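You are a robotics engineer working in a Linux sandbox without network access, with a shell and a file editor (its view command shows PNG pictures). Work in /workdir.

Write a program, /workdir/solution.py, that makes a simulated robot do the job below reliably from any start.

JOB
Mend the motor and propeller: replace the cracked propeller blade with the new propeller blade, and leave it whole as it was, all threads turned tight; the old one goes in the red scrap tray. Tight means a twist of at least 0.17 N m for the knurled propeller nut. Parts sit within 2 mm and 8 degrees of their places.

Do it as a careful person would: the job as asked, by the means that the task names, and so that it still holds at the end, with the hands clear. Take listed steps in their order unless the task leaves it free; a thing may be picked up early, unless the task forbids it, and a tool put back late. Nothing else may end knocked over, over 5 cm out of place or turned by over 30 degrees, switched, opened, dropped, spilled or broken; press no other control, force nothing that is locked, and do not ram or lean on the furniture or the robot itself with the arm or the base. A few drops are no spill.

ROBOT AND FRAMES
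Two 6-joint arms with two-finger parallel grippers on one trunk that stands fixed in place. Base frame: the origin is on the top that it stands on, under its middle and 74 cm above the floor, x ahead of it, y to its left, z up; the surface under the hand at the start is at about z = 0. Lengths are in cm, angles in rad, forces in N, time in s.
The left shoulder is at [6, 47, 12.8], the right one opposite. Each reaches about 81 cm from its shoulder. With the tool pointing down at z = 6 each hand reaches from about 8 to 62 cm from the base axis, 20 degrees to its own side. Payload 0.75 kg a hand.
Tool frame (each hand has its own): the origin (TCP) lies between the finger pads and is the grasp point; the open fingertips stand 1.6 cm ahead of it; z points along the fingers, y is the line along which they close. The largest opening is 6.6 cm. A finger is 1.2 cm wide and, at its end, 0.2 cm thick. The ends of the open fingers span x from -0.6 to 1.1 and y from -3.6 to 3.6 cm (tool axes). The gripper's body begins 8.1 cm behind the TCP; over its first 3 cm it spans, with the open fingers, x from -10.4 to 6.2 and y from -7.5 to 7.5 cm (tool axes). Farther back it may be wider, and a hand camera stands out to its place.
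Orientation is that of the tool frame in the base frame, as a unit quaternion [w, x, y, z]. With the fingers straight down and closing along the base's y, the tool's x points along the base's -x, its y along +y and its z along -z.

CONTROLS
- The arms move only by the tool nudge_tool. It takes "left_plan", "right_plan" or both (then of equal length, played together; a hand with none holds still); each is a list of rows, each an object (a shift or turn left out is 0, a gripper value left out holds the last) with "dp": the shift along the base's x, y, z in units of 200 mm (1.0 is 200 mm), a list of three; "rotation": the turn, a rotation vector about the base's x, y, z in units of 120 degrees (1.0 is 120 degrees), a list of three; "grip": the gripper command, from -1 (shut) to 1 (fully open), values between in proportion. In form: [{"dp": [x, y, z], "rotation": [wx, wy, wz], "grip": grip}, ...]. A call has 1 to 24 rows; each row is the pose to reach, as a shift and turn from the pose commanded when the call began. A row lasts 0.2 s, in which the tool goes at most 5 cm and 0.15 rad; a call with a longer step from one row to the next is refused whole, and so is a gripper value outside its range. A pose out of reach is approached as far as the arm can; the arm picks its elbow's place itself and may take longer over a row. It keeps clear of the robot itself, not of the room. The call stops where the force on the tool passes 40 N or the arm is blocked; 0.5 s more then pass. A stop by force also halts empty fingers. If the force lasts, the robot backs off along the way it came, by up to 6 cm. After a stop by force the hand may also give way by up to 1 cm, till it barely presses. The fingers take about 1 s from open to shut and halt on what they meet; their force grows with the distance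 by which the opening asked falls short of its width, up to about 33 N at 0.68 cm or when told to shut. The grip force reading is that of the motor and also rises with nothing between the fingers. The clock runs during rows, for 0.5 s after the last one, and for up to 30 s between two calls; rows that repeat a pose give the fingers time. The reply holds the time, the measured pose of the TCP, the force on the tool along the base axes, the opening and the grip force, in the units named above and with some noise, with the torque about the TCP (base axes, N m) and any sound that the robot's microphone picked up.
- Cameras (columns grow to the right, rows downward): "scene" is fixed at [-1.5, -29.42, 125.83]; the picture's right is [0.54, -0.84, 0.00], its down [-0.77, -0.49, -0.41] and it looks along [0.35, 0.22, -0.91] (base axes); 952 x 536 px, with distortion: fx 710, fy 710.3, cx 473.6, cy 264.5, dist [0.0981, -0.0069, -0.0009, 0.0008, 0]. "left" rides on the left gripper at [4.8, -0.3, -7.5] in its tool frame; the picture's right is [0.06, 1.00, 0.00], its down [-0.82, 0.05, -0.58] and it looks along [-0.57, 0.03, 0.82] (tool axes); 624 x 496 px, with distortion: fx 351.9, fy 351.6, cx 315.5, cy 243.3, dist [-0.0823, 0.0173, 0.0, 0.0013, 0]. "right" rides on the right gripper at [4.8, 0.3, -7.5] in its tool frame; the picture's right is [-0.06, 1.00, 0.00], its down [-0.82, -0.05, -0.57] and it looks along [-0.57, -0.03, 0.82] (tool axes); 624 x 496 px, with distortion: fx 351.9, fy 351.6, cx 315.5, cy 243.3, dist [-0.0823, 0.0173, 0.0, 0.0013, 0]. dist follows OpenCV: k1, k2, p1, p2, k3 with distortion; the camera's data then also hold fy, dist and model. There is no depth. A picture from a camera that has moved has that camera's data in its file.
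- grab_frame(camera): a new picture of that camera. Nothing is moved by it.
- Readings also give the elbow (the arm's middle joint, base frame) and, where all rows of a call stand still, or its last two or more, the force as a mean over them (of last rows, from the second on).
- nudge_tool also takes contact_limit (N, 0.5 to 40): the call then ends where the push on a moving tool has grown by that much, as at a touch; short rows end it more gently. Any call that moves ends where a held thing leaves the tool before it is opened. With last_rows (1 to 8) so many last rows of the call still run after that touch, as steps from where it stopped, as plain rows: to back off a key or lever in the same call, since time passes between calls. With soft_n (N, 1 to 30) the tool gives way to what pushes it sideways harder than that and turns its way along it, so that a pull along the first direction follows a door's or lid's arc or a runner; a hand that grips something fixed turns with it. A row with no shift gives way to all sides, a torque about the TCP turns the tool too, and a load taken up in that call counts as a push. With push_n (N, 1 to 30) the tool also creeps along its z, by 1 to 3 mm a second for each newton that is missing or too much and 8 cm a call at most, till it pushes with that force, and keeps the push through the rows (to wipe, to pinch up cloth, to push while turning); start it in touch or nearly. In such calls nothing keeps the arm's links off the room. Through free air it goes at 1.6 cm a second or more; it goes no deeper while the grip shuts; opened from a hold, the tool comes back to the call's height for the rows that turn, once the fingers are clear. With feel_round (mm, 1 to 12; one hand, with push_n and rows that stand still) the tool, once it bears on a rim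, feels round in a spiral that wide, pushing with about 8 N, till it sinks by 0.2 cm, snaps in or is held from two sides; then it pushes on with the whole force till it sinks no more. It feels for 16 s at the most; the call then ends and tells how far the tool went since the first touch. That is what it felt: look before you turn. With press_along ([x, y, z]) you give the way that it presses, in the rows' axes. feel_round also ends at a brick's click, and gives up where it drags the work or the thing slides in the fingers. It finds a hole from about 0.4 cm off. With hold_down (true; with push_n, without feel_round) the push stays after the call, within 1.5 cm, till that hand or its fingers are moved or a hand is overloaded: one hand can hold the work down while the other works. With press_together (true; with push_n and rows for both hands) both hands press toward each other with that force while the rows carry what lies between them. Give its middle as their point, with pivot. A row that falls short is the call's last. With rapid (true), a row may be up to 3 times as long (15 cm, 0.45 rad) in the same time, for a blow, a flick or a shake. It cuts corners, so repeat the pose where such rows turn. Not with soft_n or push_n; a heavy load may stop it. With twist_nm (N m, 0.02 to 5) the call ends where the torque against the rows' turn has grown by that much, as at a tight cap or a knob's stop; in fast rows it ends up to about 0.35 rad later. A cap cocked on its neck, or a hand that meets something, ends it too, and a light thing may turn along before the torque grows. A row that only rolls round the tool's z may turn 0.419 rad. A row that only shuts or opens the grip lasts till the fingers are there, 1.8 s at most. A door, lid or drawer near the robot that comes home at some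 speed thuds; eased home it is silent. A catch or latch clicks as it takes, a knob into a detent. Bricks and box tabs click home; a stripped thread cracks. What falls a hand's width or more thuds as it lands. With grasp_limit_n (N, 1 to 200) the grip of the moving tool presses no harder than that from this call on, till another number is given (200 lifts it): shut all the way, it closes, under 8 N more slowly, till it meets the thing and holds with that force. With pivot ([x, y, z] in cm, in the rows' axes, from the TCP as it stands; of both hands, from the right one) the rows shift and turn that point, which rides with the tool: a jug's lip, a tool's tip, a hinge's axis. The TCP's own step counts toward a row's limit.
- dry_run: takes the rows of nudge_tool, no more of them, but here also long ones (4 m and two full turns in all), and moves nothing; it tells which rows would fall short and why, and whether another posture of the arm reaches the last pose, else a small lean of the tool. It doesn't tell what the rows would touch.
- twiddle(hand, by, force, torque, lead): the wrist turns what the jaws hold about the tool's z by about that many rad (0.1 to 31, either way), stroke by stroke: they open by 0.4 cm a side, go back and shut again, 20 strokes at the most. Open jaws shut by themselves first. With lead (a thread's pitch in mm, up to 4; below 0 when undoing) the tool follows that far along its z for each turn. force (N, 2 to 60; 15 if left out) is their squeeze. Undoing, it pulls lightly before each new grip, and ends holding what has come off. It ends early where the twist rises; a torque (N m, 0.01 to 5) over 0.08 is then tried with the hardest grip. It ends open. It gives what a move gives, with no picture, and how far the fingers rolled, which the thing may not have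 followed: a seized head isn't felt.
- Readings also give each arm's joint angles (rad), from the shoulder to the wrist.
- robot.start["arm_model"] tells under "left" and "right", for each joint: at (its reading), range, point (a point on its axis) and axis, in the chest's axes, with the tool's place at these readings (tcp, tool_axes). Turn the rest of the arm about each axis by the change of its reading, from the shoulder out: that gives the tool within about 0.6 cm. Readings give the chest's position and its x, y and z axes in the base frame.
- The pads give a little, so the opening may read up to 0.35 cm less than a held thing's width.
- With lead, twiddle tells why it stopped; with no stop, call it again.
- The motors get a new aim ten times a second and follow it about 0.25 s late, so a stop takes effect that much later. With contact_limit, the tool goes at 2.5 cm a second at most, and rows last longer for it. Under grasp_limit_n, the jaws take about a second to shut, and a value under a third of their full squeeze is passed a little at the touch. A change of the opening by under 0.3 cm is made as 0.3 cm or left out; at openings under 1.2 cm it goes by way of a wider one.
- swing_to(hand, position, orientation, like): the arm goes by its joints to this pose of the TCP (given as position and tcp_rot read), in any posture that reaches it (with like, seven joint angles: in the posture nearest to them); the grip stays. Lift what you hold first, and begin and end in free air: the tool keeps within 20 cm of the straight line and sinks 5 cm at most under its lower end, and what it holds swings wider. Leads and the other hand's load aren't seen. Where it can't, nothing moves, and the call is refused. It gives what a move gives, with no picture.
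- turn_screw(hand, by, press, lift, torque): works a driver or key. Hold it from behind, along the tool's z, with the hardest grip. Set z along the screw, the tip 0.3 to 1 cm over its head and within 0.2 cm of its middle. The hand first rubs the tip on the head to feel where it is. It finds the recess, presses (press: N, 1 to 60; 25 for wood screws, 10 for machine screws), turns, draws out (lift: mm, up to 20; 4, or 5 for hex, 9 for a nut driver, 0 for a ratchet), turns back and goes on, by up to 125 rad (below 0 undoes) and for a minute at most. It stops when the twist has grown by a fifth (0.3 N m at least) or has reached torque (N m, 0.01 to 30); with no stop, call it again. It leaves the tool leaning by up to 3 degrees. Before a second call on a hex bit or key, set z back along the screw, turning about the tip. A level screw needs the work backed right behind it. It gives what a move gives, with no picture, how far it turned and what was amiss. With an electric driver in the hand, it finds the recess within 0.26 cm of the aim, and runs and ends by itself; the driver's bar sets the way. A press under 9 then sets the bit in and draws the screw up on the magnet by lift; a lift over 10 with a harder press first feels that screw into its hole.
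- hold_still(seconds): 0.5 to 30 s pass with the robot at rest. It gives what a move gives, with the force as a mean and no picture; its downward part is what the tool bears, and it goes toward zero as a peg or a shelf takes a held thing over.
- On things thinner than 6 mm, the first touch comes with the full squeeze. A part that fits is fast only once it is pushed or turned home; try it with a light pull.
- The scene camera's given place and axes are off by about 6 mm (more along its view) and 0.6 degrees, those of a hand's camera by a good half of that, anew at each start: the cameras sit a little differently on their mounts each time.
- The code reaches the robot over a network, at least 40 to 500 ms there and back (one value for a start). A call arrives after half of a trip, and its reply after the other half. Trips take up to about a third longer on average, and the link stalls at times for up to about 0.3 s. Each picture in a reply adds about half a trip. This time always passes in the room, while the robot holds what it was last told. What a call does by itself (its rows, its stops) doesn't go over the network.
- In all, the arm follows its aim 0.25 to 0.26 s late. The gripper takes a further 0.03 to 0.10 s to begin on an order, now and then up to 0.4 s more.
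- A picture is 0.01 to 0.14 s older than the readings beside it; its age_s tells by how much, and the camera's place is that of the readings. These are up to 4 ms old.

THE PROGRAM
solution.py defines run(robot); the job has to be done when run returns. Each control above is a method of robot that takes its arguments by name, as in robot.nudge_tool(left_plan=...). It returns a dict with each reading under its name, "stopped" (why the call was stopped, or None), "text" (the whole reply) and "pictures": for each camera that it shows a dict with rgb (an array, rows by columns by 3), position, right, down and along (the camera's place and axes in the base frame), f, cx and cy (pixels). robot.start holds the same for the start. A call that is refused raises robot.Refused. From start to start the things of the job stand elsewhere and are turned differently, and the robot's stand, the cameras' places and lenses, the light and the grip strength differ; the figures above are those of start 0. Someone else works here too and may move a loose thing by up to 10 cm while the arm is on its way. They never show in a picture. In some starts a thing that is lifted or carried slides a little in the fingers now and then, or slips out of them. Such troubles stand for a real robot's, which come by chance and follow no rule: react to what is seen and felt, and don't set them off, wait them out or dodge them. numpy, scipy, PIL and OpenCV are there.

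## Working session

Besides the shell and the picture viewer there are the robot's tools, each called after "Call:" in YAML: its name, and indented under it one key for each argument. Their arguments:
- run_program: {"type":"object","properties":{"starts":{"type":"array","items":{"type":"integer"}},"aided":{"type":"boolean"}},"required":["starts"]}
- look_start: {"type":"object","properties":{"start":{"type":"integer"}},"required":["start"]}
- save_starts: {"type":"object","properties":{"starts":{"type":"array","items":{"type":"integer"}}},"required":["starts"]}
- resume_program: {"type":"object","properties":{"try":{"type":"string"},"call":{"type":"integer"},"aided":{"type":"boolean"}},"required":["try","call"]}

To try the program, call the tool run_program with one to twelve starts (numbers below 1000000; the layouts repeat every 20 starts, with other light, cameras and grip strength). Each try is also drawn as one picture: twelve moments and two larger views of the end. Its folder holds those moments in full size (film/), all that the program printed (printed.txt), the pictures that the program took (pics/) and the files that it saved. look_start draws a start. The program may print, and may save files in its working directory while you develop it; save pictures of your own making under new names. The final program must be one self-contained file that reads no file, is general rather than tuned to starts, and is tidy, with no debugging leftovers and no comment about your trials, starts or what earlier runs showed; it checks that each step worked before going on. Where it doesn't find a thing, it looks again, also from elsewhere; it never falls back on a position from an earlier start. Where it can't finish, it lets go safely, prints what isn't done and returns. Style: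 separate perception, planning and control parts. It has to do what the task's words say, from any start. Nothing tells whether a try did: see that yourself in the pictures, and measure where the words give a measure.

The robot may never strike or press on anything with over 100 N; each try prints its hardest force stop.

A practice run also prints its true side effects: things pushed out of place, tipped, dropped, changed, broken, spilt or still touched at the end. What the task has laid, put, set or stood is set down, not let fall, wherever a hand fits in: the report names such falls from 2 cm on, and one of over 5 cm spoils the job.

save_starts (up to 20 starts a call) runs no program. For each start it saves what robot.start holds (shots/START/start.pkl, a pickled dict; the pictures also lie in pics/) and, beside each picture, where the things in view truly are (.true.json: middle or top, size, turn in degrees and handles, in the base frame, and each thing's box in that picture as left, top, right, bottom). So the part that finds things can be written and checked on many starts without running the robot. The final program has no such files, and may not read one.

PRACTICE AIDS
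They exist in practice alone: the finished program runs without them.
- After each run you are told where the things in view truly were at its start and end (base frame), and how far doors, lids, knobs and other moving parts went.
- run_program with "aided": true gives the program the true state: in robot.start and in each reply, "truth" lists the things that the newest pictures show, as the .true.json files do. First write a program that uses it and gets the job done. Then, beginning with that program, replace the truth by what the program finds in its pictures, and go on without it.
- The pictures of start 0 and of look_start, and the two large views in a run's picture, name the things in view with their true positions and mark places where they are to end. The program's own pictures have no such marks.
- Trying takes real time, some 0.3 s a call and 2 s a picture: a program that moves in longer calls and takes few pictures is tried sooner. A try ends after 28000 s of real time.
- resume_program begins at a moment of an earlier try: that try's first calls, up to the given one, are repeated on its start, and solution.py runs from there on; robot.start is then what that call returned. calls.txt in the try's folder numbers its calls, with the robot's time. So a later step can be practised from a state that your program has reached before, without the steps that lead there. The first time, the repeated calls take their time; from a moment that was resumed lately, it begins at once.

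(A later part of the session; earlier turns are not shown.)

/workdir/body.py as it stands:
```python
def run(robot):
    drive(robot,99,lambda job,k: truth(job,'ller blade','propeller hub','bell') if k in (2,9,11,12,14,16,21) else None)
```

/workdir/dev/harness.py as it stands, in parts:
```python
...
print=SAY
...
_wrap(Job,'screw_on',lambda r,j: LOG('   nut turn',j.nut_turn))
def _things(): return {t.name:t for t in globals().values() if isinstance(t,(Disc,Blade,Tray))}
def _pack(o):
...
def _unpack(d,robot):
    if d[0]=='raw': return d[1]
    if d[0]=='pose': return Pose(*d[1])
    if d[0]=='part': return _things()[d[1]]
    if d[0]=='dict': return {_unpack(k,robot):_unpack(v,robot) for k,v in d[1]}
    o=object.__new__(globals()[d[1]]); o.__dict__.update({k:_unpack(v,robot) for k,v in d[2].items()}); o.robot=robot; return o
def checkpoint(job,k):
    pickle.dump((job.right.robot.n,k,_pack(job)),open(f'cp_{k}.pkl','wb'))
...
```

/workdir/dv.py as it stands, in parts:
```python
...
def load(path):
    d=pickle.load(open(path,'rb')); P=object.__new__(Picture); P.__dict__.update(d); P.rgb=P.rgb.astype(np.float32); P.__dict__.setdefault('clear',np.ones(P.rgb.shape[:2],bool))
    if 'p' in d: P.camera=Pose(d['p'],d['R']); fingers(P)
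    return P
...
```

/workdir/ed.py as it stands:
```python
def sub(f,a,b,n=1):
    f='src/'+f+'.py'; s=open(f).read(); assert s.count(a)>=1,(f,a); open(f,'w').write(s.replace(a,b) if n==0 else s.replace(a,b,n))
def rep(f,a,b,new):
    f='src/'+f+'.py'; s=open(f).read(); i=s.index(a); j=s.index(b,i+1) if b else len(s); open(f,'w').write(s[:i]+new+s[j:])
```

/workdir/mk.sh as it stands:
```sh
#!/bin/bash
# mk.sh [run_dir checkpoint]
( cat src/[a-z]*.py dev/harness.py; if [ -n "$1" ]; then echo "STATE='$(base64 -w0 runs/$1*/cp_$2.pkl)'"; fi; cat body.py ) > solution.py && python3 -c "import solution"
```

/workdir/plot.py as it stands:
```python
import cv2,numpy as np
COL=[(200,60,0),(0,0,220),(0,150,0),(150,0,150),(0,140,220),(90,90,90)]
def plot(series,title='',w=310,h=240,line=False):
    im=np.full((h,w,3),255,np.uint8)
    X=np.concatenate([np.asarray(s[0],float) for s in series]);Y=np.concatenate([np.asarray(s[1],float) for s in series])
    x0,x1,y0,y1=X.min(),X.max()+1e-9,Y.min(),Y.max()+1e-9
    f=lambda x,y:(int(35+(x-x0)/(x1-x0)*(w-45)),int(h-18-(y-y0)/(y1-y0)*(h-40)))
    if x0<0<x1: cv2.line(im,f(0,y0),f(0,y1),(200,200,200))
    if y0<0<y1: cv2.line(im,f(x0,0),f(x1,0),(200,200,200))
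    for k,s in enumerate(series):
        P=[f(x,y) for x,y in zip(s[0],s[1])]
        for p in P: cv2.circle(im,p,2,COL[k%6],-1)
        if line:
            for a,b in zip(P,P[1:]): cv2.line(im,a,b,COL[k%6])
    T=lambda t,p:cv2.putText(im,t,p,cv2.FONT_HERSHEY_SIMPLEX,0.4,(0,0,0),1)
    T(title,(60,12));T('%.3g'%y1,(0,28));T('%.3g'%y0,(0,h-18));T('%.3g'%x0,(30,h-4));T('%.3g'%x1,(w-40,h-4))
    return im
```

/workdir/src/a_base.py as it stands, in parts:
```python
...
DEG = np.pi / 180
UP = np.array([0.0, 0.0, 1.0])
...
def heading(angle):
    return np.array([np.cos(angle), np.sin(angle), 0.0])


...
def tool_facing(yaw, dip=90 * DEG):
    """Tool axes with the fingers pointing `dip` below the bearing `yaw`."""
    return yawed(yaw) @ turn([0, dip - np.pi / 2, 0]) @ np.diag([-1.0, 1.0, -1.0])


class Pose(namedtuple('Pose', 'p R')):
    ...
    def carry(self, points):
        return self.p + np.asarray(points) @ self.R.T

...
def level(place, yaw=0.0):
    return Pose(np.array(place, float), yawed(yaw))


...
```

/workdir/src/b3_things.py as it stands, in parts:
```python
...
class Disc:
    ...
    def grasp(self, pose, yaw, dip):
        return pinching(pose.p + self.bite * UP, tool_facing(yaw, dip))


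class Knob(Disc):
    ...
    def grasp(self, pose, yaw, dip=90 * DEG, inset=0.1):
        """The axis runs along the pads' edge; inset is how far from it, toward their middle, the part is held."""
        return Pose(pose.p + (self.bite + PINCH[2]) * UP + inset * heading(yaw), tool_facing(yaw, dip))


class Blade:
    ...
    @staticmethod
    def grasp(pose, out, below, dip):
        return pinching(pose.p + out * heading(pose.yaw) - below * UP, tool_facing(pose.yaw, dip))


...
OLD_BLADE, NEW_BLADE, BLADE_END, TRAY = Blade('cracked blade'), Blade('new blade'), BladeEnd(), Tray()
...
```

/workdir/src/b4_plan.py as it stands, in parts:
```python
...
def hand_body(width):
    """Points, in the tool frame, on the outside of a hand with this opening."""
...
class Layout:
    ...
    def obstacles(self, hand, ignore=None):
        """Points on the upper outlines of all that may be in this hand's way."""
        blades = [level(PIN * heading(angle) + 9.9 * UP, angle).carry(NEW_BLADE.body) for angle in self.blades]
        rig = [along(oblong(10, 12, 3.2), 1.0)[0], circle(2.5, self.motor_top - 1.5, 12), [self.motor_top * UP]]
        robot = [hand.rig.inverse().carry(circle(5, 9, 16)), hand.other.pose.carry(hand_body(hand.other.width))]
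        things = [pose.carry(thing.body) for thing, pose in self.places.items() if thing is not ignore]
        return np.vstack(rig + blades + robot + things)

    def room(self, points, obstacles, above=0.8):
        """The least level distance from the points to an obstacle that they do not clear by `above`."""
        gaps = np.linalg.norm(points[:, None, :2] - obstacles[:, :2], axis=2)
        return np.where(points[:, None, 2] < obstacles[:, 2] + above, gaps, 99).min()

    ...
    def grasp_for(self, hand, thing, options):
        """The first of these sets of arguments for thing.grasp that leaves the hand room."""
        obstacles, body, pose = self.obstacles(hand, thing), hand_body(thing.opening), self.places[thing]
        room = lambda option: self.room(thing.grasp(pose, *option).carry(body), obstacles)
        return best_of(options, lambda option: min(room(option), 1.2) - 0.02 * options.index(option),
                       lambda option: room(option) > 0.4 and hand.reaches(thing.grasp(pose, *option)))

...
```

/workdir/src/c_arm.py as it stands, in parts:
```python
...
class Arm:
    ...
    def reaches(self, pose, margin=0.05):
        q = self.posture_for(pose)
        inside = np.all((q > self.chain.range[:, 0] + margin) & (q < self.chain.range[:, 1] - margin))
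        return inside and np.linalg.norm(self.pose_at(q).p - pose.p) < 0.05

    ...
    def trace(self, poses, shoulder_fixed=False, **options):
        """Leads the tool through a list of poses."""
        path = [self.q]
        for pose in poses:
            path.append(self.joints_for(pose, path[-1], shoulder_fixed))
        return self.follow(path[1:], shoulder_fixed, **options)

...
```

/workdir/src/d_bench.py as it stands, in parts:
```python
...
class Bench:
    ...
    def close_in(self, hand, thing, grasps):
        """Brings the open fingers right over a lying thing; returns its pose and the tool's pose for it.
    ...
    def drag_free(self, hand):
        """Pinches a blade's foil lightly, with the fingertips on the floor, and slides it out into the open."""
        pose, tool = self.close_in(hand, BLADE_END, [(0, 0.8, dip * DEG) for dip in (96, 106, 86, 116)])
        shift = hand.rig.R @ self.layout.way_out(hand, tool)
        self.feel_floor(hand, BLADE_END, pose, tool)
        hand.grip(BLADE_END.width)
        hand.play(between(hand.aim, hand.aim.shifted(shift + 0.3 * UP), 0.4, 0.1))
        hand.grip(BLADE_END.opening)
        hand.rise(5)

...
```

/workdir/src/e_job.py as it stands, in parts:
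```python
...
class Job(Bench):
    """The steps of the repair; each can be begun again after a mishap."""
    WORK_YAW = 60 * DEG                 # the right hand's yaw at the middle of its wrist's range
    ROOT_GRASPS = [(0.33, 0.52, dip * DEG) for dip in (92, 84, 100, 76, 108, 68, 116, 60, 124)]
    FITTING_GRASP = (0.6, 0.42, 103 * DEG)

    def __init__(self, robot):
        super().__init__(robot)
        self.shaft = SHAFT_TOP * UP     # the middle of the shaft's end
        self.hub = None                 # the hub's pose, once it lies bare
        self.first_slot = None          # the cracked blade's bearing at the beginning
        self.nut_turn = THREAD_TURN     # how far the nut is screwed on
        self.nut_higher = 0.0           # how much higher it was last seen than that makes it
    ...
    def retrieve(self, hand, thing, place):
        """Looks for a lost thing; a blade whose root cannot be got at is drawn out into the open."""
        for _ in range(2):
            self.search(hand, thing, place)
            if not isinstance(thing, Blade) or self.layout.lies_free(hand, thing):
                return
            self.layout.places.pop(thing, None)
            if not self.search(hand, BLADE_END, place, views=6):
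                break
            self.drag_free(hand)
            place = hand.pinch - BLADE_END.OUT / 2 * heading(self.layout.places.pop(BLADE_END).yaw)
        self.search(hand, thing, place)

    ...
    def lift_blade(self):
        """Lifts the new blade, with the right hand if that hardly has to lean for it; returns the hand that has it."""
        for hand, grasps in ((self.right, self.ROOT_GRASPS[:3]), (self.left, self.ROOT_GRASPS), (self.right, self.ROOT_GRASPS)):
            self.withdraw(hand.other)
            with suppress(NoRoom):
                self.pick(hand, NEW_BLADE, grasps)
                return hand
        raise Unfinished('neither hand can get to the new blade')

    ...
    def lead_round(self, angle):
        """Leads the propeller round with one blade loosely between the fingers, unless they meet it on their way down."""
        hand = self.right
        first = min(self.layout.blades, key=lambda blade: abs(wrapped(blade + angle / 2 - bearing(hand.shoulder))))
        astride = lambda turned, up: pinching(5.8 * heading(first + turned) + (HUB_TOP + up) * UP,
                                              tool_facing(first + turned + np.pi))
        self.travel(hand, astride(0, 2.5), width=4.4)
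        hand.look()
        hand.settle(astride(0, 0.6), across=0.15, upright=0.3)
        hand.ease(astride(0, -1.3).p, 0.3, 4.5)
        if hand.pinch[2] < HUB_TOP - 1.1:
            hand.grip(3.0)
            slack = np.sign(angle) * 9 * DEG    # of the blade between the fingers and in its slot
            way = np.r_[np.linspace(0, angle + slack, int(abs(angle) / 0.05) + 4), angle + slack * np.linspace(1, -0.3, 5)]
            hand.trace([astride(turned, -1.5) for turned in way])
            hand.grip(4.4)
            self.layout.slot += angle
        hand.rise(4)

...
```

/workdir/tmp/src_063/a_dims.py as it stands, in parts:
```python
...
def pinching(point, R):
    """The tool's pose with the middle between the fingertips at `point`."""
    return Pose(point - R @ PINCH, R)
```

```bash
cd /workdir; python3 - <<'E'
exec(open('ed.py').read())
sub('e_job',"""            slack = np.sign(angle) * 9 * DEG    # of the blade between the fingers and in its slot
            way = np.r_[np.linspace(0, angle + slack, int(abs(angle) / 0.05) + 4), angle + slack * np.linspace(1, -0.3, 5)]
            hand.trace([astride(turned, -1.5) for turned in way])
""","""            slack = np.sign(angle) * 9 * DEG    # of the blade between the fingers and in its slot
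            hand.trace([astride(turned, -1.5) for turned in np.linspace(0, angle + slack, int(abs(angle) / 0.05) + 4)])
""")
sub('e_job',"""            self.drag_free(hand)
            place = hand.pinch - BLADE_END.OUT / 2 * heading(self.layout.places.pop(BLADE_END).yaw)
""","""            with suppress(NoRoom):
                self.drag_free(hand)
            place = self.layout.places.pop(BLADE_END).p
""")
sub('e_job',"""    ROOT_GRASPS = [(0.33, 0.52, dip * DEG) for dip in (92, 84, 100, 76, 108, 68, 116, 60, 124)]
""","""    ROOT_GRASPS = [(out, 0.52, dip * DEG, turned) for turned in (0, np.pi) for out in (0.33, 0.75)
                   for dip in (92, 84, 100, 76, 108, 68, 116, 60, 124)]
""")
sub('b3_things',"""    def grasp(pose, out, below, dip):
        return pinching(pose.p + out * heading(pose.yaw) - below * UP, tool_facing(pose.yaw, dip))
""","""    def grasp(pose, out, below, dip, turned=0.0):
        return pinching(pose.p + out * heading(pose.yaw) - below * UP, tool_facing(pose.yaw + turned, dip))
""")
sub('d_bench',"[(0, 0.8, dip * DEG) for dip in (96, 106, 86, 116)])","grasps)")
sub('d_bench',"""        pose, tool = self.close_in(hand, BLADE_END, grasps)""","""        grasps = [(0, 0.8, dip * DEG, turned) for turned in (0, np.pi) for dip in (96, 106, 86, 116)]
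        pose, tool = self.close_in(hand, BLADE_END, grasps)""")
E
cat > an52.py <<'E'
exec(open('dv.py').read())
src=open('dev/harness.py').read(); exec(src[src.index('def _things'):src.index('def checkpoint')])
n,k,d=pickle.load(open('runs/073_start152/cp_11.pkl','rb')); job=_unpack(d,None); job.left.other,job.right.other=job.right,job.left
L=job.layout; L.gap=True; h=job.right
L.places[OLD_BLADE]=level([9.9,-5.12,2.07],-153*DEG)
print(L.grasp_for(h,OLD_BLADE,Job.ROOT_GRASPS))
ob=L.obstacles(h,OLD_BLADE)
print(np.array([L.room(OLD_BLADE.grasp(L.places[OLD_BLADE],*g).carry(hand_body(2.8)),ob) for g in Job.ROOT_GRASPS]).reshape(4,9))
print(np.array([h.reaches(OLD_BLADE.grasp(L.places[OLD_BLADE],*g)) for g in Job.ROOT_GRASPS]).reshape(4,9))
E
python3 an52.py
```

```text
(0.75, 0.52, 1.8849555921538759, 0)
[[0.11 0.12 0.1  0.11 0.12 0.14 0.15 0.17 0.18]
 [0.14 0.08 0.33 0.13 0.49 0.3  0.2  0.2  0.49]
 [0.15 0.15 0.09 0.07 0.17 0.16 0.2  0.19 0.27]
 [0.05 0.13 0.2  0.29 0.26 0.53 0.14 0.2  0.09]]
[[ True  True  True  True  True False  True False  True]
 [ True  True  True  True  True False  True False  True]
 [ True  True  True  True False  True False  True False]
 [ True  True  True  True False  True False  True False]]
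```

```bash
cd /workdir; ./mk.sh
```

```text
(no output)
```

Call:
run_program:
  starts: [164,165,166,167,168,169,170,171,172,173,174,175]
  aided: true

```text
start 164: the program ran to its end; ended at 988 s after 728 calls; force stops 0; side effects: none; picture: runs/074_start164/film.png
truly, at the start (base frame, cm): black cross mount middle [33.0, -1.5, 4.8], turned -90.0 degrees; red motor bell middle [33.0, -1.5, 8.8], turned -90.0 degrees; silver drive collar middle [33.0, -1.5, 8.2], turned -90.0 degrees; grey propeller hub middle [33.0, -1.5, 9.2], turned -180.0 degrees; propeller blade middle [41.5, 16.4, 1.5], turned -90.0 degrees; propeller blade middle [36.1, -6.8, 9.3], turned -60.0 degrees; propeller blade middle [36.1, 3.8, 9.3], turned 60.0 degrees; blue hub plate middle [33.0, -1.5, 10.1], turned -90.0 degrees; white spinner back plate middle [33.0, -1.5, 10.9], turned -90.0 degrees; orange spinner middle [33.0, -1.5, 13.3], turned -90.0 degrees; cracked propeller blade middle [26.9, -1.5, 9.3], turned 180.0 degrees; red scrap tray top [35.5, -15.7, 1.6], turned 18.0 degrees; motor stand middle [33.0, -1.5, 3.0], turned -90.0 degrees; red scrap tray middle [35.5, -15.7, 2.3], turned -162.0 degrees; motor building board middle [37.0, -1.5, 0.6], turned -90.0 degrees; motor leaflet middle [66.0, -5.2, 13.3], turned -90.0 degrees
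truly, at the end (base frame, cm): black cross mount middle [32.8, -1.3, 4.8], turned -90.0 degrees; copper wound stator middle [32.9, -1.3, 5.6], turned -91.0 degrees; red motor bell middle [32.9, -1.2, 8.8], turned -90.0 degrees; silver drive collar middle [32.8, -1.2, 8.2], turned -87.0 degrees; grey propeller hub middle [32.8, -1.2, 9.2], turned -177.0 degrees; propeller blade middle [26.7, -1.3, 9.3], turned -180.0 degrees; propeller blade middle [36.1, -6.4, 9.3], turned -58.0 degrees; propeller blade middle [35.5, 4.3, 9.3], turned 65.0 degrees; blue hub plate middle [32.8, -1.2, 10.1], turned -92.0 degrees; white spinner back plate middle [32.8, -1.2, 10.9], turned -92.0 degrees; knurled propeller nut middle [32.9, -1.2, 12.5], turned 108.0 degrees; orange spinner middle [32.9, -1.2, 13.3], turned -89.0 degrees; cracked propeller blade middle [34.6, -16.3, 1.9], turned 16.0 degrees; red scrap tray top [35.4, -15.6, 1.6], turned 18.0 degrees; red scrap tray middle [35.4, -15.6, 2.3], turned -162.0 degrees; blue club t-shirt middle [30.1, -48.2, 5.3], its own corners (two of the hem, then the upper outer ends) [[42.1, -46.1, 5.5], [41.7, -52.6, 5.0], [33.0, -55.2, 5.1], [33.5, -41.0, 5.3]], the middle of its top edge [42.6, -48.2, 4.9], 27% lying open
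END #728 t988 p73

start 165: the program ran to its end; ended at 1026 s after 760 calls; force stops 0; side effects: none; picture: runs/074_start165/film.png
truly, at the start (base frame, cm): black cross mount middle [33.0, -1.5, 4.8], turned -90.0 degrees; red motor bell middle [33.0, -1.5, 8.8], turned -90.0 degrees; silver drive collar middle [33.0, -1.5, 8.2], turned -90.0 degrees; grey propeller hub middle [33.0, -1.5, 9.2], turned 180.0 degrees; propeller blade middle [41.5, 16.4, 1.5], turned -90.0 degrees; propeller blade middle [36.1, -6.8, 9.3], turned -60.0 degrees; propeller blade middle [36.1, 3.8, 9.3], turned 60.0 degrees; blue hub plate middle [33.0, -1.5, 10.1], turned -90.0 degrees; white spinner back plate middle [33.0, -1.5, 10.9], turned -90.0 degrees; orange spinner middle [33.0, -1.5, 13.3], turned -90.0 degrees; cracked propeller blade middle [26.9, -1.5, 9.3], turned 180.0 degrees; red scrap tray top [45.8, -6.3, 1.6], turned -91.0 degrees; motor stand middle [33.0, -1.5, 3.0], turned -90.0 degrees; motor building board middle [37.0, -1.5, 0.6], turned -90.0 degrees; red scrap tray middle [45.8, -6.3, 2.3], turned 89.0 degrees; motor leaflet middle [66.2, -0.1, 13.3], turned -90.0 degrees
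truly, at the end (base frame, cm): black cross mount middle [32.9, -1.3, 4.8], turned -90.0 degrees; copper wound stator middle [32.8, -1.3, 5.6], turned -89.0 degrees; red motor bell middle [32.8, -1.3, 8.8], turned -90.0 degrees; silver drive collar middle [32.8, -1.3, 8.2], turned -89.0 degrees; grey propeller hub middle [32.8, -1.3, 9.2], turned -179.0 degrees; propeller blade middle [26.6, -1.2, 9.3], turned 179.0 degrees; propeller blade middle [35.8, -6.6, 9.3], turned -61.0 degrees; propeller blade middle [35.6, 4.2, 9.3], turned 63.0 degrees; blue hub plate middle [32.8, -1.3, 10.1], turned -95.0 degrees; white spinner back plate middle [32.8, -1.2, 10.9], turned -106.0 degrees; knurled propeller nut middle [32.8, -1.3, 12.5], turned 103.0 degrees; orange spinner middle [32.8, -1.3, 13.3], turned -92.0 degrees; cracked propeller blade middle [44.9, -7.0, 1.9], turned 96.0 degrees; red scrap tray top [45.5, -6.3, 1.6], turned -92.0 degrees; blue club t-shirt middle [30.0, -48.2, 5.3], its own corners (two of the hem, then the upper outer ends) [[42.1, -46.1, 5.5], [41.7, -52.6, 5.0], [33.0, -55.3, 5.1], [33.5, -41.0, 5.3]], the middle of its top edge [42.6, -48.2, 4.9], 27% lying open; motor stand middle [32.9, -1.4, 3.0], turned -90.0 degrees
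END #760 t1026 p73

start 166: the program ran to its end; ended at 313 s after 217 calls; force stops 0; side effects: motor stand is still touched; motor bell is still touched; picture: runs/074_start166/film.png
truly, at the start (base frame, cm): black cross mount middle [33.0, -1.5, 4.8], turned -90.0 degrees; red motor bell middle [33.0, -1.5, 8.8], turned -90.0 degrees; silver drive collar middle [33.0, -1.5, 8.2], turned -90.0 degrees; grey propeller hub middle [33.0, -1.5, 9.2], turned 180.0 degrees; propeller blade middle [41.5, 16.4, 1.5], turned -90.0 degrees; propeller blade middle [36.1, -6.8, 9.3], turned -60.0 degrees; propeller blade middle [36.1, 3.8, 9.3], turned 60.0 degrees; white spinner back plate middle [33.0, -1.5, 10.9], turned -90.0 degrees; orange spinner middle [33.0, -1.5, 13.3], turned -90.0 degrees; cracked propeller blade middle [26.9, -1.5, 9.3], turned -180.0 degrees; red scrap tray top [45.5, -20.5, 1.6], turned 90.0 degrees; motor stand middle [33.0, -1.5, 3.0], turned -90.0 degrees; motor building board middle [37.0, -1.5, 0.6], turned -90.0 degrees; red scrap tray middle [45.5, -20.5, 2.3], turned -90.0 degrees; motor leaflet middle [67.3, -6.6, 13.3], turned -90.0 degrees; blue club t-shirt middle [30.0, -48.2, 5.3], its own corners (two of the hem, then the upper outer ends) [[42.1, -46.1, 5.5], [41.7, -52.6, 5.0], [33.0, -55.3, 5.1], [33.5, -41.0, 5.3]], the middle of its top edge [42.6, -48.2, 4.9], 27% lying open
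truly, at the end (base frame, cm): black cross mount middle [32.9, -1.5, 4.8], turned -90.0 degrees; copper wound stator middle [32.9, -1.5, 5.6], turned -89.0 degrees; red motor bell middle [32.9, -1.6, 8.8], turned 24.0 degrees; silver drive collar middle [32.9, -1.6, 8.2], turned 24.0 degrees; grey propeller hub middle [32.9, -1.6, 9.2], turned -66.0 degrees; propeller blade middle [15.6, -18.2, 0.3], turned -90.0 degrees; propeller blade middle [36.6, 3.3, 9.2], turned 54.0 degrees; propeller blade middle [26.8, -1.1, 9.4], turned 176.0 degrees; blue hub plate middle [33.0, -1.6, 10.2], turned 24.0 degrees; white spinner back plate middle [33.0, -1.7, 11.0], turned 24.0 degrees; brass washer middle [33.0, -1.7, 11.8], turned 24.0 degrees; knurled propeller nut middle [25.0, -20.1, 1.8], turned 103.0 degrees; orange spinner middle [23.0, -25.7, 3.7], turned 26.0 degrees; cracked propeller blade middle [35.6, -7.1, 9.0], turned -64.0 degrees; red scrap tray top [45.5, -20.5, 1.6], turned 90.0 degrees; motor stand middle [33.0, -1.5, 3.0], turned -90.0 degrees
FAILED 7 217 Unfinished('the washer is not to be seen on the motor') drive:2043|attempt:1403|<lambda>:1383|take_off:1644|expect_on_motor:1638

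start 167: the program ran to its end; ended at 923 s after 741 calls; force stops 0; side effects: none; picture: runs/074_start167/film.png
truly, at the start (base frame, cm): black cross mount middle [33.0, -1.5, 4.8], turned -90.0 degrees; red motor bell middle [33.0, -1.5, 8.8], turned -90.0 degrees; silver drive collar middle [33.0, -1.5, 8.2], turned -90.0 degrees; grey propeller hub middle [33.0, -1.5, 9.2], turned 180.0 degrees; propeller blade middle [41.5, 16.4, 1.5], turned -90.0 degrees; propeller blade middle [36.1, -6.8, 9.3], turned -60.0 degrees; propeller blade middle [36.1, 3.8, 9.3], turned 60.0 degrees; white spinner back plate middle [33.0, -1.5, 10.9], turned -90.0 degrees; orange spinner middle [33.0, -1.5, 13.3], turned -90.0 degrees; cracked propeller blade middle [26.9, -1.5, 9.3], turned 180.0 degrees; red scrap tray top [36.8, -14.8, 1.6], turned -176.0 degrees; motor stand middle [33.0, -1.5, 3.0], turned -90.0 degrees; red scrap tray middle [36.8, -14.8, 2.3], turned 4.0 degrees; motor building board middle [37.0, -1.5, 0.6], turned -90.0 degrees; motor leaflet middle [66.2, -1.7, 13.3], turned -90.0 degrees; blue club t-shirt middle [30.0, -48.2, 5.3], its own corners (two of the hem, then the upper outer ends) [[42.1, -46.1, 5.5], [41.7, -52.6, 5.0], [33.0, -55.3, 5.1], [33.5, -41.0, 5.3]], the middle of its top edge [42.6, -48.2, 4.9], 27% lying open
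truly, at the end (base frame, cm): black cross mount middle [32.9, -1.3, 4.8], turned -90.0 degrees; copper wound stator middle [32.9, -1.3, 5.6], turned -91.0 degrees; red motor bell middle [32.8, -1.3, 8.8], turned -92.0 degrees; silver drive collar middle [32.8, -1.3, 8.2], turned -90.0 degrees; grey propeller hub middle [32.8, -1.3, 9.2], turned -179.0 degrees; propeller blade middle [26.7, -1.2, 9.3], turned 179.0 degrees; propeller blade middle [35.8, -6.6, 9.3], turned -61.0 degrees; propeller blade middle [35.6, 4.1, 9.3], turned 63.0 degrees; blue hub plate middle [32.8, -1.2, 10.1], turned -95.0 degrees; white spinner back plate middle [32.8, -1.2, 10.9], turned -78.0 degrees; knurled propeller nut middle [32.8, -1.3, 12.5], turned 101.0 degrees; orange spinner middle [32.8, -1.3, 13.3], turned -83.0 degrees; cracked propeller blade middle [35.6, -15.2, 1.9], turned 2.0 degrees; red scrap tray top [36.8, -14.7, 1.6], turned -176.0 degrees; red scrap tray middle [36.8, -14.7, 2.3], turned 4.0 degrees; blue club t-shirt middle [30.0, -48.2, 5.3], its own corners (two of the hem, then the upper outer ends) [[42.1, -46.1, 5.5], [41.7, -52.6, 5.0], [33.0, -55.3, 5.1], [33.5, -41.0, 5.3]], the middle of its top edge [42.6, -48.2, 4.9], 27% lying open
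END #741 t923 p73

start 168: the program ran to its end; ended at 1314 s after 766 calls; force stops 0; side effects: none; picture: runs/074_start168/film.png
truly, at the start (base frame, cm): black cross mount middle [33.0, -1.5, 4.8], turned -90.0 degrees; red motor bell middle [33.0, -1.5, 8.8], turned -90.0 degrees; silver drive collar middle [33.0, -1.5, 8.2], turned -90.0 degrees; grey propeller hub middle [33.0, -1.5, 9.2], turned 180.0 degrees; propeller blade middle [41.5, 16.4, 1.5], turned -90.0 degrees; propeller blade middle [36.1, -6.8, 9.3], turned -60.0 degrees; propeller blade middle [36.1, 3.8, 9.3], turned 60.0 degrees; blue hub plate middle [33.0, -1.5, 10.1], turned -90.0 degrees; white spinner back plate middle [33.0, -1.5, 10.9], turned -90.0 degrees; orange spinner middle [33.0, -1.5, 13.3], turned -90.0 degrees; cracked propeller blade middle [26.9, -1.5, 9.3], turned -180.0 degrees; red scrap tray top [45.5, -20.5, 1.6], turned 90.0 degrees; motor stand middle [33.0, -1.5, 3.0], turned -90.0 degrees; motor building board middle [37.0, -1.5, 0.6], turned -90.0 degrees; red scrap tray middle [45.5, -20.5, 2.3], turned -90.0 degrees; motor leaflet middle [66.4, 0.0, 13.3], turned -88.0 degrees
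truly, at the end (base frame, cm): black cross mount middle [32.9, -1.4, 4.8], turned -90.0 degrees; copper wound stator middle [32.9, -1.4, 5.6], turned -91.0 degrees; red motor bell middle [32.8, -1.3, 8.8], turned -92.0 degrees; silver drive collar middle [32.8, -1.3, 8.2], turned -91.0 degrees; grey propeller hub middle [32.8, -1.4, 9.2], turned -179.0 degrees; propeller blade middle [26.7, -1.3, 9.3], turned 179.0 degrees; propeller blade middle [35.8, -6.7, 9.3], turned -61.0 degrees; propeller blade middle [35.6, 4.1, 9.3], turned 64.0 degrees; blue hub plate middle [32.8, -1.3, 10.1], turned -91.0 degrees; white spinner back plate middle [32.8, -1.3, 10.9], turned -91.0 degrees; knurled propeller nut middle [32.8, -1.3, 12.5], turned 101.0 degrees; orange spinner middle [32.8, -1.3, 13.3], turned -91.0 degrees; cracked propeller blade middle [44.6, -21.0, 1.9], turned 99.0 degrees; red scrap tray top [45.5, -20.4, 1.6], turned 90.0 degrees; red scrap tray middle [45.5, -20.4, 2.3], turned -90.0 degrees; blue club t-shirt middle [30.0, -48.2, 5.3], its own corners (two of the hem, then the upper outer ends) [[42.1, -46.1, 5.5], [41.7, -52.6, 5.0], [33.0, -55.3, 5.1], [33.5, -41.0, 5.3]], the middle of its top edge [42.6, -48.2, 4.9], 27% lying open
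END #766 t1314 p73

start 169: the program ran to its end; ended at 1135 s after 734 calls; force stops 0; side effects: none; picture: runs/074_start169/film.png
truly, at the start (base frame, cm): black cross mount middle [33.0, -1.5, 4.8], turned -90.0 degrees; red motor bell middle [33.0, -1.5, 8.8], turned -90.0 degrees; silver drive collar middle [33.0, -1.5, 8.2], turned -90.0 degrees; grey propeller hub middle [33.0, -1.5, 9.2], turned -180.0 degrees; propeller blade middle [41.5, 16.4, 1.5], turned -90.0 degrees; propeller blade middle [36.1, -6.8, 9.3], turned -60.0 degrees; propeller blade middle [36.1, 3.8, 9.3], turned 60.0 degrees; blue hub plate middle [33.0, -1.5, 10.1], turned -90.0 degrees; white spinner back plate middle [33.0, -1.5, 10.9], turned -90.0 degrees; orange spinner middle [33.0, -1.5, 13.3], turned -90.0 degrees; cracked propeller blade middle [26.9, -1.5, 9.3], turned -180.0 degrees; red scrap tray top [45.5, -20.5, 1.6], turned 90.0 degrees; motor stand middle [33.0, -1.5, 3.0], turned -90.0 degrees; motor building board middle [37.0, -1.5, 0.6], turned -90.0 degrees; red scrap tray middle [45.5, -20.5, 2.3], turned -90.0 degrees; blue club t-shirt middle [30.1, -48.2, 5.3], its own corners (two of the hem, then the upper outer ends) [[42.1, -46.1, 5.5], [41.7, -52.6, 5.0], [33.0, -55.2, 5.1], [33.5, -41.0, 5.3]], the middle of its top edge [42.6, -48.2, 4.9], 27% lying open
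truly, at the end (base frame, cm): black cross mount middle [32.8, -1.3, 4.8], turned -90.0 degrees; copper wound stator middle [32.8, -1.2, 5.6], turned -88.0 degrees; red motor bell middle [32.8, -1.2, 8.8], turned -92.0 degrees; silver drive collar middle [32.8, -1.2, 8.2], turned -90.0 degrees; grey propeller hub middle [32.8, -1.2, 9.2], turned -180.0 degrees; propeller blade middle [26.7, -1.1, 9.3], turned 179.0 degrees; propeller blade middle [35.7, -6.6, 9.3], turned -62.0 degrees; propeller blade middle [35.8, 4.1, 9.3], turned 61.0 degrees; blue hub plate middle [32.8, -1.2, 10.1], turned -101.0 degrees; white spinner back plate middle [32.8, -1.2, 10.9], turned -96.0 degrees; knurled propeller nut middle [32.8, -1.2, 12.5], turned 100.0 degrees; orange spinner middle [32.8, -1.2, 13.3], turned -96.0 degrees; cracked propeller blade middle [45.0, -20.8, 1.9], turned 96.0 degrees; red scrap tray top [45.9, -20.3, 1.6], turned 91.0 degrees; red scrap tray middle [45.9, -20.3, 2.3], turned -89.0 degrees; motor stand middle [32.8, -1.3, 3.0], turned -90.0 degrees
END #734 t1135 p73

start 170: the program ran to its end; ended at 965 s after 749 calls; force stops 0; side effects: none; picture: runs/074_start170/film.png
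truly, at the start (base frame, cm): black cross mount middle [33.0, -1.5, 4.8], turned -90.0 degrees; red motor bell middle [33.0, -1.5, 8.8], turned -90.0 degrees; silver drive collar middle [33.0, -1.5, 8.2], turned -90.0 degrees; grey propeller hub middle [33.0, -1.5, 9.2], turned -180.0 degrees; propeller blade middle [41.5, 16.4, 1.5], turned -90.0 degrees; propeller blade middle [36.1, -6.8, 9.3], turned -60.0 degrees; propeller blade middle [36.1, 3.8, 9.3], turned 60.0 degrees; blue hub plate middle [33.0, -1.5, 10.1], turned -90.0 degrees; white spinner back plate middle [33.0, -1.5, 10.9], turned -90.0 degrees; orange spinner middle [33.0, -1.5, 13.3], turned -90.0 degrees; cracked propeller blade middle [26.9, -1.5, 9.3], turned -180.0 degrees; red scrap tray top [45.5, -20.5, 1.6], turned 90.0 degrees; motor stand middle [33.0, -1.5, 3.0], turned -90.0 degrees; red scrap tray middle [45.5, -20.5, 2.3], turned -90.0 degrees; motor building board middle [37.0, -1.5, 0.6], turned -90.0 degrees; blue club t-shirt middle [30.1, -48.2, 5.3], its own corners (two of the hem, then the upper outer ends) [[42.1, -46.1, 5.5], [41.7, -52.6, 5.0], [33.0, -55.2, 5.1], [33.5, -41.0, 5.3]], the middle of its top edge [42.6, -48.2, 4.9], 27% lying open
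truly, at the end (base frame, cm): black cross mount middle [32.8, -1.3, 4.8], turned -90.0 degrees; copper wound stator middle [32.8, -1.3, 5.6], turned -88.0 degrees; red motor bell middle [32.8, -1.2, 8.8], turned -90.0 degrees; silver drive collar middle [32.8, -1.2, 8.2], turned -91.0 degrees; grey propeller hub middle [32.8, -1.2, 9.2], turned -179.0 degrees; propeller blade middle [26.6, -1.2, 9.3], turned 180.0 degrees; propeller blade middle [35.7, -6.6, 9.3], turned -62.0 degrees; propeller blade middle [35.6, 4.2, 9.3], turned 63.0 degrees; blue hub plate middle [32.7, -1.3, 10.1], turned -86.0 degrees; white spinner back plate middle [32.8, -1.2, 10.9], turned -86.0 degrees; knurled propeller nut middle [32.8, -1.2, 12.5], turned 112.0 degrees; orange spinner middle [32.8, -1.2, 13.3], turned -91.0 degrees; cracked propeller blade middle [45.3, -20.8, 1.9], turned 97.0 degrees; red scrap tray top [45.7, -20.3, 1.6], turned 90.0 degrees; red scrap tray middle [45.7, -20.3, 2.3], turned -90.0 degrees; blue club t-shirt middle [30.1, -48.2, 5.3], its own corners (two of the hem, then the upper outer ends) [[42.1, -46.1, 5.5], [41.7, -52.6, 5.0], [33.0, -55.2, 5.1], [33.5, -41.0, 5.3]], the middle of its top edge [42.6, -48.2, 4.9], 27% lying open
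  STOP 338 stopped in row 1 (right hand): the held thing left the tool; the commanded pose 
Trying again: a part has slipped out of the fingers.
   lost new blade [-16.97 -12.92   4.01] 0.0 # 338
END #749 t965 p77

start 171: the program ran to its end; ended at 1098 s after 730 calls; force stops 0; side effects: none; picture: runs/074_start171/film.png
truly, at the start (base frame, cm): black cross mount middle [33.0, -6.5, 4.8], turned -90.0 degrees; red motor bell middle [33.0, -6.5, 8.8], turned -90.0 degrees; silver drive collar middle [33.0, -6.5, 8.2], turned -90.0 degrees; grey propeller hub middle [33.0, -6.5, 9.2], turned 180.0 degrees; propeller blade middle [41.5, 11.4, 1.5], turned -90.0 degrees; propeller blade middle [36.1, -11.8, 9.3], turned -60.0 degrees; propeller blade middle [36.1, -1.2, 9.3], turned 60.0 degrees; blue hub plate middle [33.0, -6.5, 10.1], turned -90.0 degrees; white spinner back plate middle [33.0, -6.5, 10.9], turned -90.0 degrees; orange spinner middle [33.0, -6.5, 13.3], turned -90.0 degrees; cracked propeller blade middle [26.9, -6.5, 9.3], turned -180.0 degrees; red scrap tray top [45.5, -25.5, 1.6], turned 90.0 degrees; motor stand middle [33.0, -6.5, 3.0], turned -90.0 degrees; red scrap tray middle [45.5, -25.5, 2.3], turned -90.0 degrees; motor building board middle [37.0, -6.5, 0.6], turned -90.0 degrees; blue club t-shirt middle [30.0, -53.2, 5.3], its own corners (two of the hem, then the upper outer ends) [[42.1, -51.1, 5.5], [41.7, -57.6, 5.0], [33.0, -60.3, 5.1], [33.5, -46.0, 5.3]], the middle of its top edge [42.6, -53.2, 4.9], 27% lying open
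truly, at the end (base frame, cm): black cross mount middle [32.9, -6.4, 4.8], turned -90.0 degrees; copper wound stator middle [32.8, -6.4, 5.6], turned -88.0 degrees; red motor bell middle [32.8, -6.3, 8.8], turned -92.0 degrees; silver drive collar middle [32.8, -6.3, 8.2], turned -91.0 degrees; grey propeller hub middle [32.8, -6.3, 9.2], turned -179.0 degrees; propeller blade middle [26.7, -6.3, 9.3], turned 179.0 degrees; propeller blade middle [35.8, -11.7, 9.3], turned -61.0 degrees; propeller blade middle [35.9, -1.1, 9.3], turned 59.0 degrees; blue hub plate middle [32.8, -6.3, 10.1], turned -94.0 degrees; white spinner back plate middle [32.8, -6.3, 10.9], turned -94.0 degrees; knurled propeller nut middle [32.8, -6.3, 12.5], turned 108.0 degrees; orange spinner middle [32.8, -6.3, 13.3], turned -91.0 degrees; cracked propeller blade middle [44.6, -26.1, 1.9], turned 97.0 degrees; red scrap tray top [45.1, -25.5, 1.6], turned 89.0 degrees; red scrap tray middle [45.1, -25.5, 2.3], turned -91.0 degrees; blue club t-shirt middle [30.0, -53.2, 5.3], its own corners (two of the hem, then the upper outer ends) [[42.1, -51.1, 5.5], [41.7, -57.6, 5.0], [33.0, -60.3, 5.1], [33.5, -46.0, 5.3]], the middle of its top edge [42.6, -53.2, 4.9], 27% lying open
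END #730 t1098 p73

start 172: the program ran to its end; ended at 951 s after 729 calls; force stops 0; side effects: none; picture: runs/074_start172/film.png
truly, at the start (base frame, cm): black cross mount middle [33.0, -1.5, 4.8], turned -90.0 degrees; red motor bell middle [33.0, -1.5, 8.8], turned -90.0 degrees; silver drive collar middle [33.0, -1.5, 8.2], turned -90.0 degrees; grey propeller hub middle [33.0, -1.5, 9.2], turned 180.0 degrees; propeller blade middle [41.5, 16.4, 1.5], turned -90.0 degrees; propeller blade middle [36.1, -6.8, 9.3], turned -60.0 degrees; propeller blade middle [36.1, 3.8, 9.3], turned 60.0 degrees; blue hub plate middle [33.0, -1.5, 10.1], turned -90.0 degrees; white spinner back plate middle [33.0, -1.5, 10.9], turned -90.0 degrees; orange spinner middle [33.0, -1.5, 13.3], turned -90.0 degrees; cracked propeller blade middle [26.9, -1.5, 9.3], turned 180.0 degrees; red scrap tray top [47.0, -2.2, 1.6], turned -75.0 degrees; motor stand middle [33.0, -1.5, 3.0], turned -90.0 degrees; motor building board middle [37.0, -1.5, 0.6], turned -90.0 degrees; red scrap tray middle [47.0, -2.2, 2.3], turned 105.0 degrees; motor leaflet middle [66.8, 6.4, 13.3], turned -90.0 degrees
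truly, at the end (base frame, cm): black cross mount middle [32.9, -1.4, 4.8], turned -90.0 degrees; copper wound stator middle [32.9, -1.4, 5.6], turned -90.0 degrees; red motor bell middle [32.9, -1.3, 8.8], turned -91.0 degrees; silver drive collar middle [32.9, -1.3, 8.2], turned -89.0 degrees; grey propeller hub middle [32.9, -1.3, 9.2], turned -179.0 degrees; propeller blade middle [26.8, -1.3, 9.3], turned 179.0 degrees; propeller blade middle [35.9, -6.6, 9.3], turned -61.0 degrees; propeller blade middle [35.7, 4.1, 9.3], turned 63.0 degrees; blue hub plate middle [32.8, -1.3, 10.1], turned -88.0 degrees; white spinner back plate middle [32.8, -1.3, 10.9], turned -88.0 degrees; knurled propeller nut middle [32.9, -1.3, 12.5], turned 105.0 degrees; orange spinner middle [32.9, -1.3, 13.3], turned -88.0 degrees; cracked propeller blade middle [46.3, -3.2, 1.9], turned 111.0 degrees; red scrap tray top [46.7, -2.4, 1.6], turned -77.0 degrees; blue club t-shirt middle [30.0, -48.2, 5.3], its own corners (two of the hem, then the upper outer ends) [[42.1, -46.1, 5.5], [41.7, -52.6, 5.0], [33.0, -55.3, 5.1], [33.5, -41.0, 5.3]], the middle of its top edge [42.6, -48.2, 4.9], 27% lying open; motor stand middle [33.0, -1.4, 3.0], turned -90.0 degrees
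END #729 t951 p73

start 173: the program ran to its end; ended at 1186 s after 788 calls; force stops 0; side effects: none; picture: runs/074_start173/film.png
truly, at the start (base frame, cm): black cross mount middle [33.0, -1.5, 4.8], turned -90.0 degrees; red motor bell middle [33.0, -1.5, 8.8], turned -90.0 degrees; silver drive collar middle [33.0, -1.5, 8.2], turned -90.0 degrees; grey propeller hub middle [33.0, -1.5, 9.2], turned -180.0 degrees; propeller blade middle [41.5, 16.4, 1.5], turned -90.0 degrees; propeller blade middle [36.1, -6.8, 9.3], turned -60.0 degrees; propeller blade middle [36.1, 3.8, 9.3], turned 60.0 degrees; white spinner back plate middle [33.0, -1.5, 10.9], turned -90.0 degrees; orange spinner middle [33.0, -1.5, 13.3], turned -90.0 degrees; cracked propeller blade middle [26.9, -1.5, 9.3], turned 180.0 degrees; red scrap tray top [46.4, -1.6, 1.6], turned -119.0 degrees; motor stand middle [33.0, -1.5, 3.0], turned -90.0 degrees; motor building board middle [37.0, -1.5, 0.6], turned -90.0 degrees; red scrap tray middle [46.4, -1.6, 2.3], turned 61.0 degrees; motor leaflet middle [66.9, -3.2, 13.3], turned -91.0 degrees; blue club t-shirt middle [30.1, -48.2, 5.3], its own corners (two of the hem, then the upper outer ends) [[42.1, -46.1, 5.5], [41.7, -52.6, 5.0], [33.0, -55.2, 5.1], [33.5, -41.0, 5.3]], the middle of its top edge [42.6, -48.2, 4.9], 27% lying open
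truly, at the end (base frame, cm): black cross mount middle [33.0, -1.4, 4.8], turned -90.0 degrees; copper wound stator middle [33.0, -1.4, 5.6], turned -104.0 degrees; red motor bell middle [32.9, -1.4, 8.8], turned -92.0 degrees; silver drive collar middle [32.9, -1.4, 8.2], turned -90.0 degrees; grey propeller hub middle [32.9, -1.4, 9.2], turned -178.0 degrees; propeller blade middle [26.8, -1.4, 9.3], turned -180.0 degrees; propeller blade middle [36.1, -6.6, 9.3], turned -58.0 degrees; propeller blade middle [35.6, 4.1, 9.3], turned 65.0 degrees; blue hub plate middle [32.9, -1.4, 10.1], turned -96.0 degrees; white spinner back plate middle [32.9, -1.4, 10.9], turned -96.0 degrees; knurled propeller nut middle [32.9, -1.4, 12.5], turned 115.0 degrees; orange spinner middle [32.9, -1.4, 13.3], turned -71.0 degrees; cracked propeller blade middle [45.7, -1.9, 1.9], turned 69.0 degrees; red scrap tray top [46.5, -1.5, 1.6], turned -119.0 degrees; blue club t-shirt middle [30.1, -48.2, 5.3], its own corners (two of the hem, then the upper outer ends) [[42.1, -46.1, 5.5], [41.7, -52.6, 5.0], [33.0, -55.2, 5.1], [33.5, -41.0, 5.3]], the middle of its top edge [42.6, -48.2, 4.9], 27% lying open; motor stand middle [33.0, -1.4, 3.0], turned -90.0 degrees
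  STOP 61 stopped in row 2 (right hand): the held thing left the tool; the commanded pose 
Trying again: a part has slipped out of the fingers.
   lost new blade [-10.96   8.37   5.66] 0.0 # 61
END #788 t1186 p76

start 174: the program ran to its end; ended at 927 s after 729 calls; force stops 0; side effects: none; picture: runs/074_start174/film.png
truly, at the start (base frame, cm): black cross mount middle [33.0, -1.5, 4.8], turned -90.0 degrees; red motor bell middle [33.0, -1.5, 8.8], turned -90.0 degrees; silver drive collar middle [33.0, -1.5, 8.2], turned -90.0 degrees; grey propeller hub middle [33.0, -1.5, 9.2], turned 180.0 degrees; propeller blade middle [41.5, 16.4, 1.5], turned -90.0 degrees; propeller blade middle [36.1, -6.8, 9.3], turned -60.0 degrees; propeller blade middle [36.1, 3.8, 9.3], turned 60.0 degrees; white spinner back plate middle [33.0, -1.5, 10.9], turned -90.0 degrees; orange spinner middle [33.0, -1.5, 13.3], turned -90.0 degrees; cracked propeller blade middle [26.9, -1.5, 9.3], turned -180.0 degrees; red scrap tray top [45.5, -20.5, 1.6], turned 90.0 degrees; motor stand middle [33.0, -1.5, 3.0], turned -90.0 degrees; motor building board middle [37.0, -1.5, 0.6], turned -90.0 degrees; red scrap tray middle [45.5, -20.5, 2.3], turned -90.0 degrees; motor leaflet middle [65.7, -9.3, 13.3], turned -90.0 degrees; blue club t-shirt middle [30.0, -48.2, 5.3], its own corners (two of the hem, then the upper outer ends) [[42.1, -46.1, 5.5], [41.7, -52.6, 5.0], [33.0, -55.3, 5.1], [33.5, -41.0, 5.3]], the middle of its top edge [42.6, -48.2, 4.9], 27% lying open
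truly, at the end (base frame, cm): black cross mount middle [32.9, -1.3, 4.8], turned -90.0 degrees; copper wound stator middle [32.9, -1.2, 5.6], turned -90.0 degrees; red motor bell middle [32.9, -1.2, 8.8], turned -89.0 degrees; silver drive collar middle [32.8, -1.2, 8.2], turned -91.0 degrees; grey propeller hub middle [32.9, -1.2, 9.2], turned -179.0 degrees; propeller blade middle [26.7, -1.2, 9.3], turned 180.0 degrees; propeller blade middle [35.8, -6.5, 9.3], turned -62.0 degrees; propeller blade middle [35.7, 4.2, 9.3], turned 63.0 degrees; blue hub plate middle [32.9, -1.1, 10.1], turned -95.0 degrees; white spinner back plate middle [32.9, -1.1, 10.9], turned -93.0 degrees; knurled propeller nut middle [32.9, -1.2, 12.5], turned 104.0 degrees; orange spinner middle [32.9, -1.2, 13.3], turned -92.0 degrees; cracked propeller blade middle [45.1, -20.8, 1.9], turned 98.0 degrees; red scrap tray top [45.9, -20.3, 1.6], turned 90.0 degrees; red scrap tray middle [45.9, -20.3, 2.3], turned -90.0 degrees; motor stand middle [32.9, -1.3, 3.0], turned -90.0 degrees
END #729 t927 p73

start 175: the program ran to its end; ended at 1034 s after 765 calls; force stops 0; side effects: none; picture: runs/074_start175/film.png
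truly, at the start (base frame, cm): black cross mount middle [33.0, -1.5, 4.8], turned -90.0 degrees; red motor bell middle [33.0, -1.5, 8.8], turned -90.0 degrees; silver drive collar middle [33.0, -1.5, 8.2], turned -90.0 degrees; grey propeller hub middle [33.0, -1.5, 9.2], turned 180.0 degrees; propeller blade middle [41.5, 16.4, 1.5], turned -90.0 degrees; propeller blade middle [36.1, -6.8, 9.3], turned -60.0 degrees; propeller blade middle [36.1, 3.8, 9.3], turned 60.0 degrees; blue hub plate middle [33.0, -1.5, 10.1], turned -90.0 degrees; white spinner back plate middle [33.0, -1.5, 10.9], turned -90.0 degrees; orange spinner middle [33.0, -1.5, 13.3], turned -90.0 degrees; cracked propeller blade middle [26.9, -1.5, 9.3], turned 180.0 degrees; red scrap tray top [38.0, -14.9, 1.6], turned -3.0 degrees; motor stand middle [33.0, -1.5, 3.0], turned -90.0 degrees; red scrap tray middle [38.0, -14.9, 2.3], turned 177.0 degrees; motor building board middle [37.0, -1.5, 0.6], turned -90.0 degrees; blue club t-shirt middle [30.0, -48.2, 5.3], its own corners (two of the hem, then the upper outer ends) [[42.1, -46.1, 5.5], [41.7, -52.6, 5.0], [33.0, -55.3, 5.1], [33.5, -41.0, 5.3]], the middle of its top edge [42.6, -48.2, 4.9], 27% lying open
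truly, at the end (base frame, cm): black cross mount middle [32.8, -1.2, 4.8], turned -90.0 degrees; copper wound stator middle [32.8, -1.2, 5.6], turned -91.0 degrees; red motor bell middle [32.8, -1.1, 8.8], turned -93.0 degrees; silver drive collar middle [32.8, -1.2, 8.2], turned -95.0 degrees; grey propeller hub middle [32.8, -1.1, 9.2], turned 180.0 degrees; propeller blade middle [26.7, -1.0, 9.3], turned 178.0 degrees; propeller blade middle [35.7, -6.5, 9.3], turned -62.0 degrees; propeller blade middle [35.7, 4.2, 9.3], turned 62.0 degrees; blue hub plate middle [32.8, -1.1, 10.1], turned -90.0 degrees; white spinner back plate middle [32.8, -1.1, 10.9], turned -90.0 degrees; knurled propeller nut middle [32.8, -1.1, 12.5], turned 102.0 degrees; orange spinner middle [32.8, -1.1, 13.3], turned -95.0 degrees; cracked propeller blade middle [36.8, -15.1, 1.9], turned -8.0 degrees; red scrap tray top [38.0, -14.5, 1.6], turned -3.0 degrees; red scrap tray middle [38.0, -14.5, 2.3], turned 177.0 degrees; motor stand middle [32.8, -1.3, 3.0], turned -90.0 degrees
END #765 t1034 p74
```

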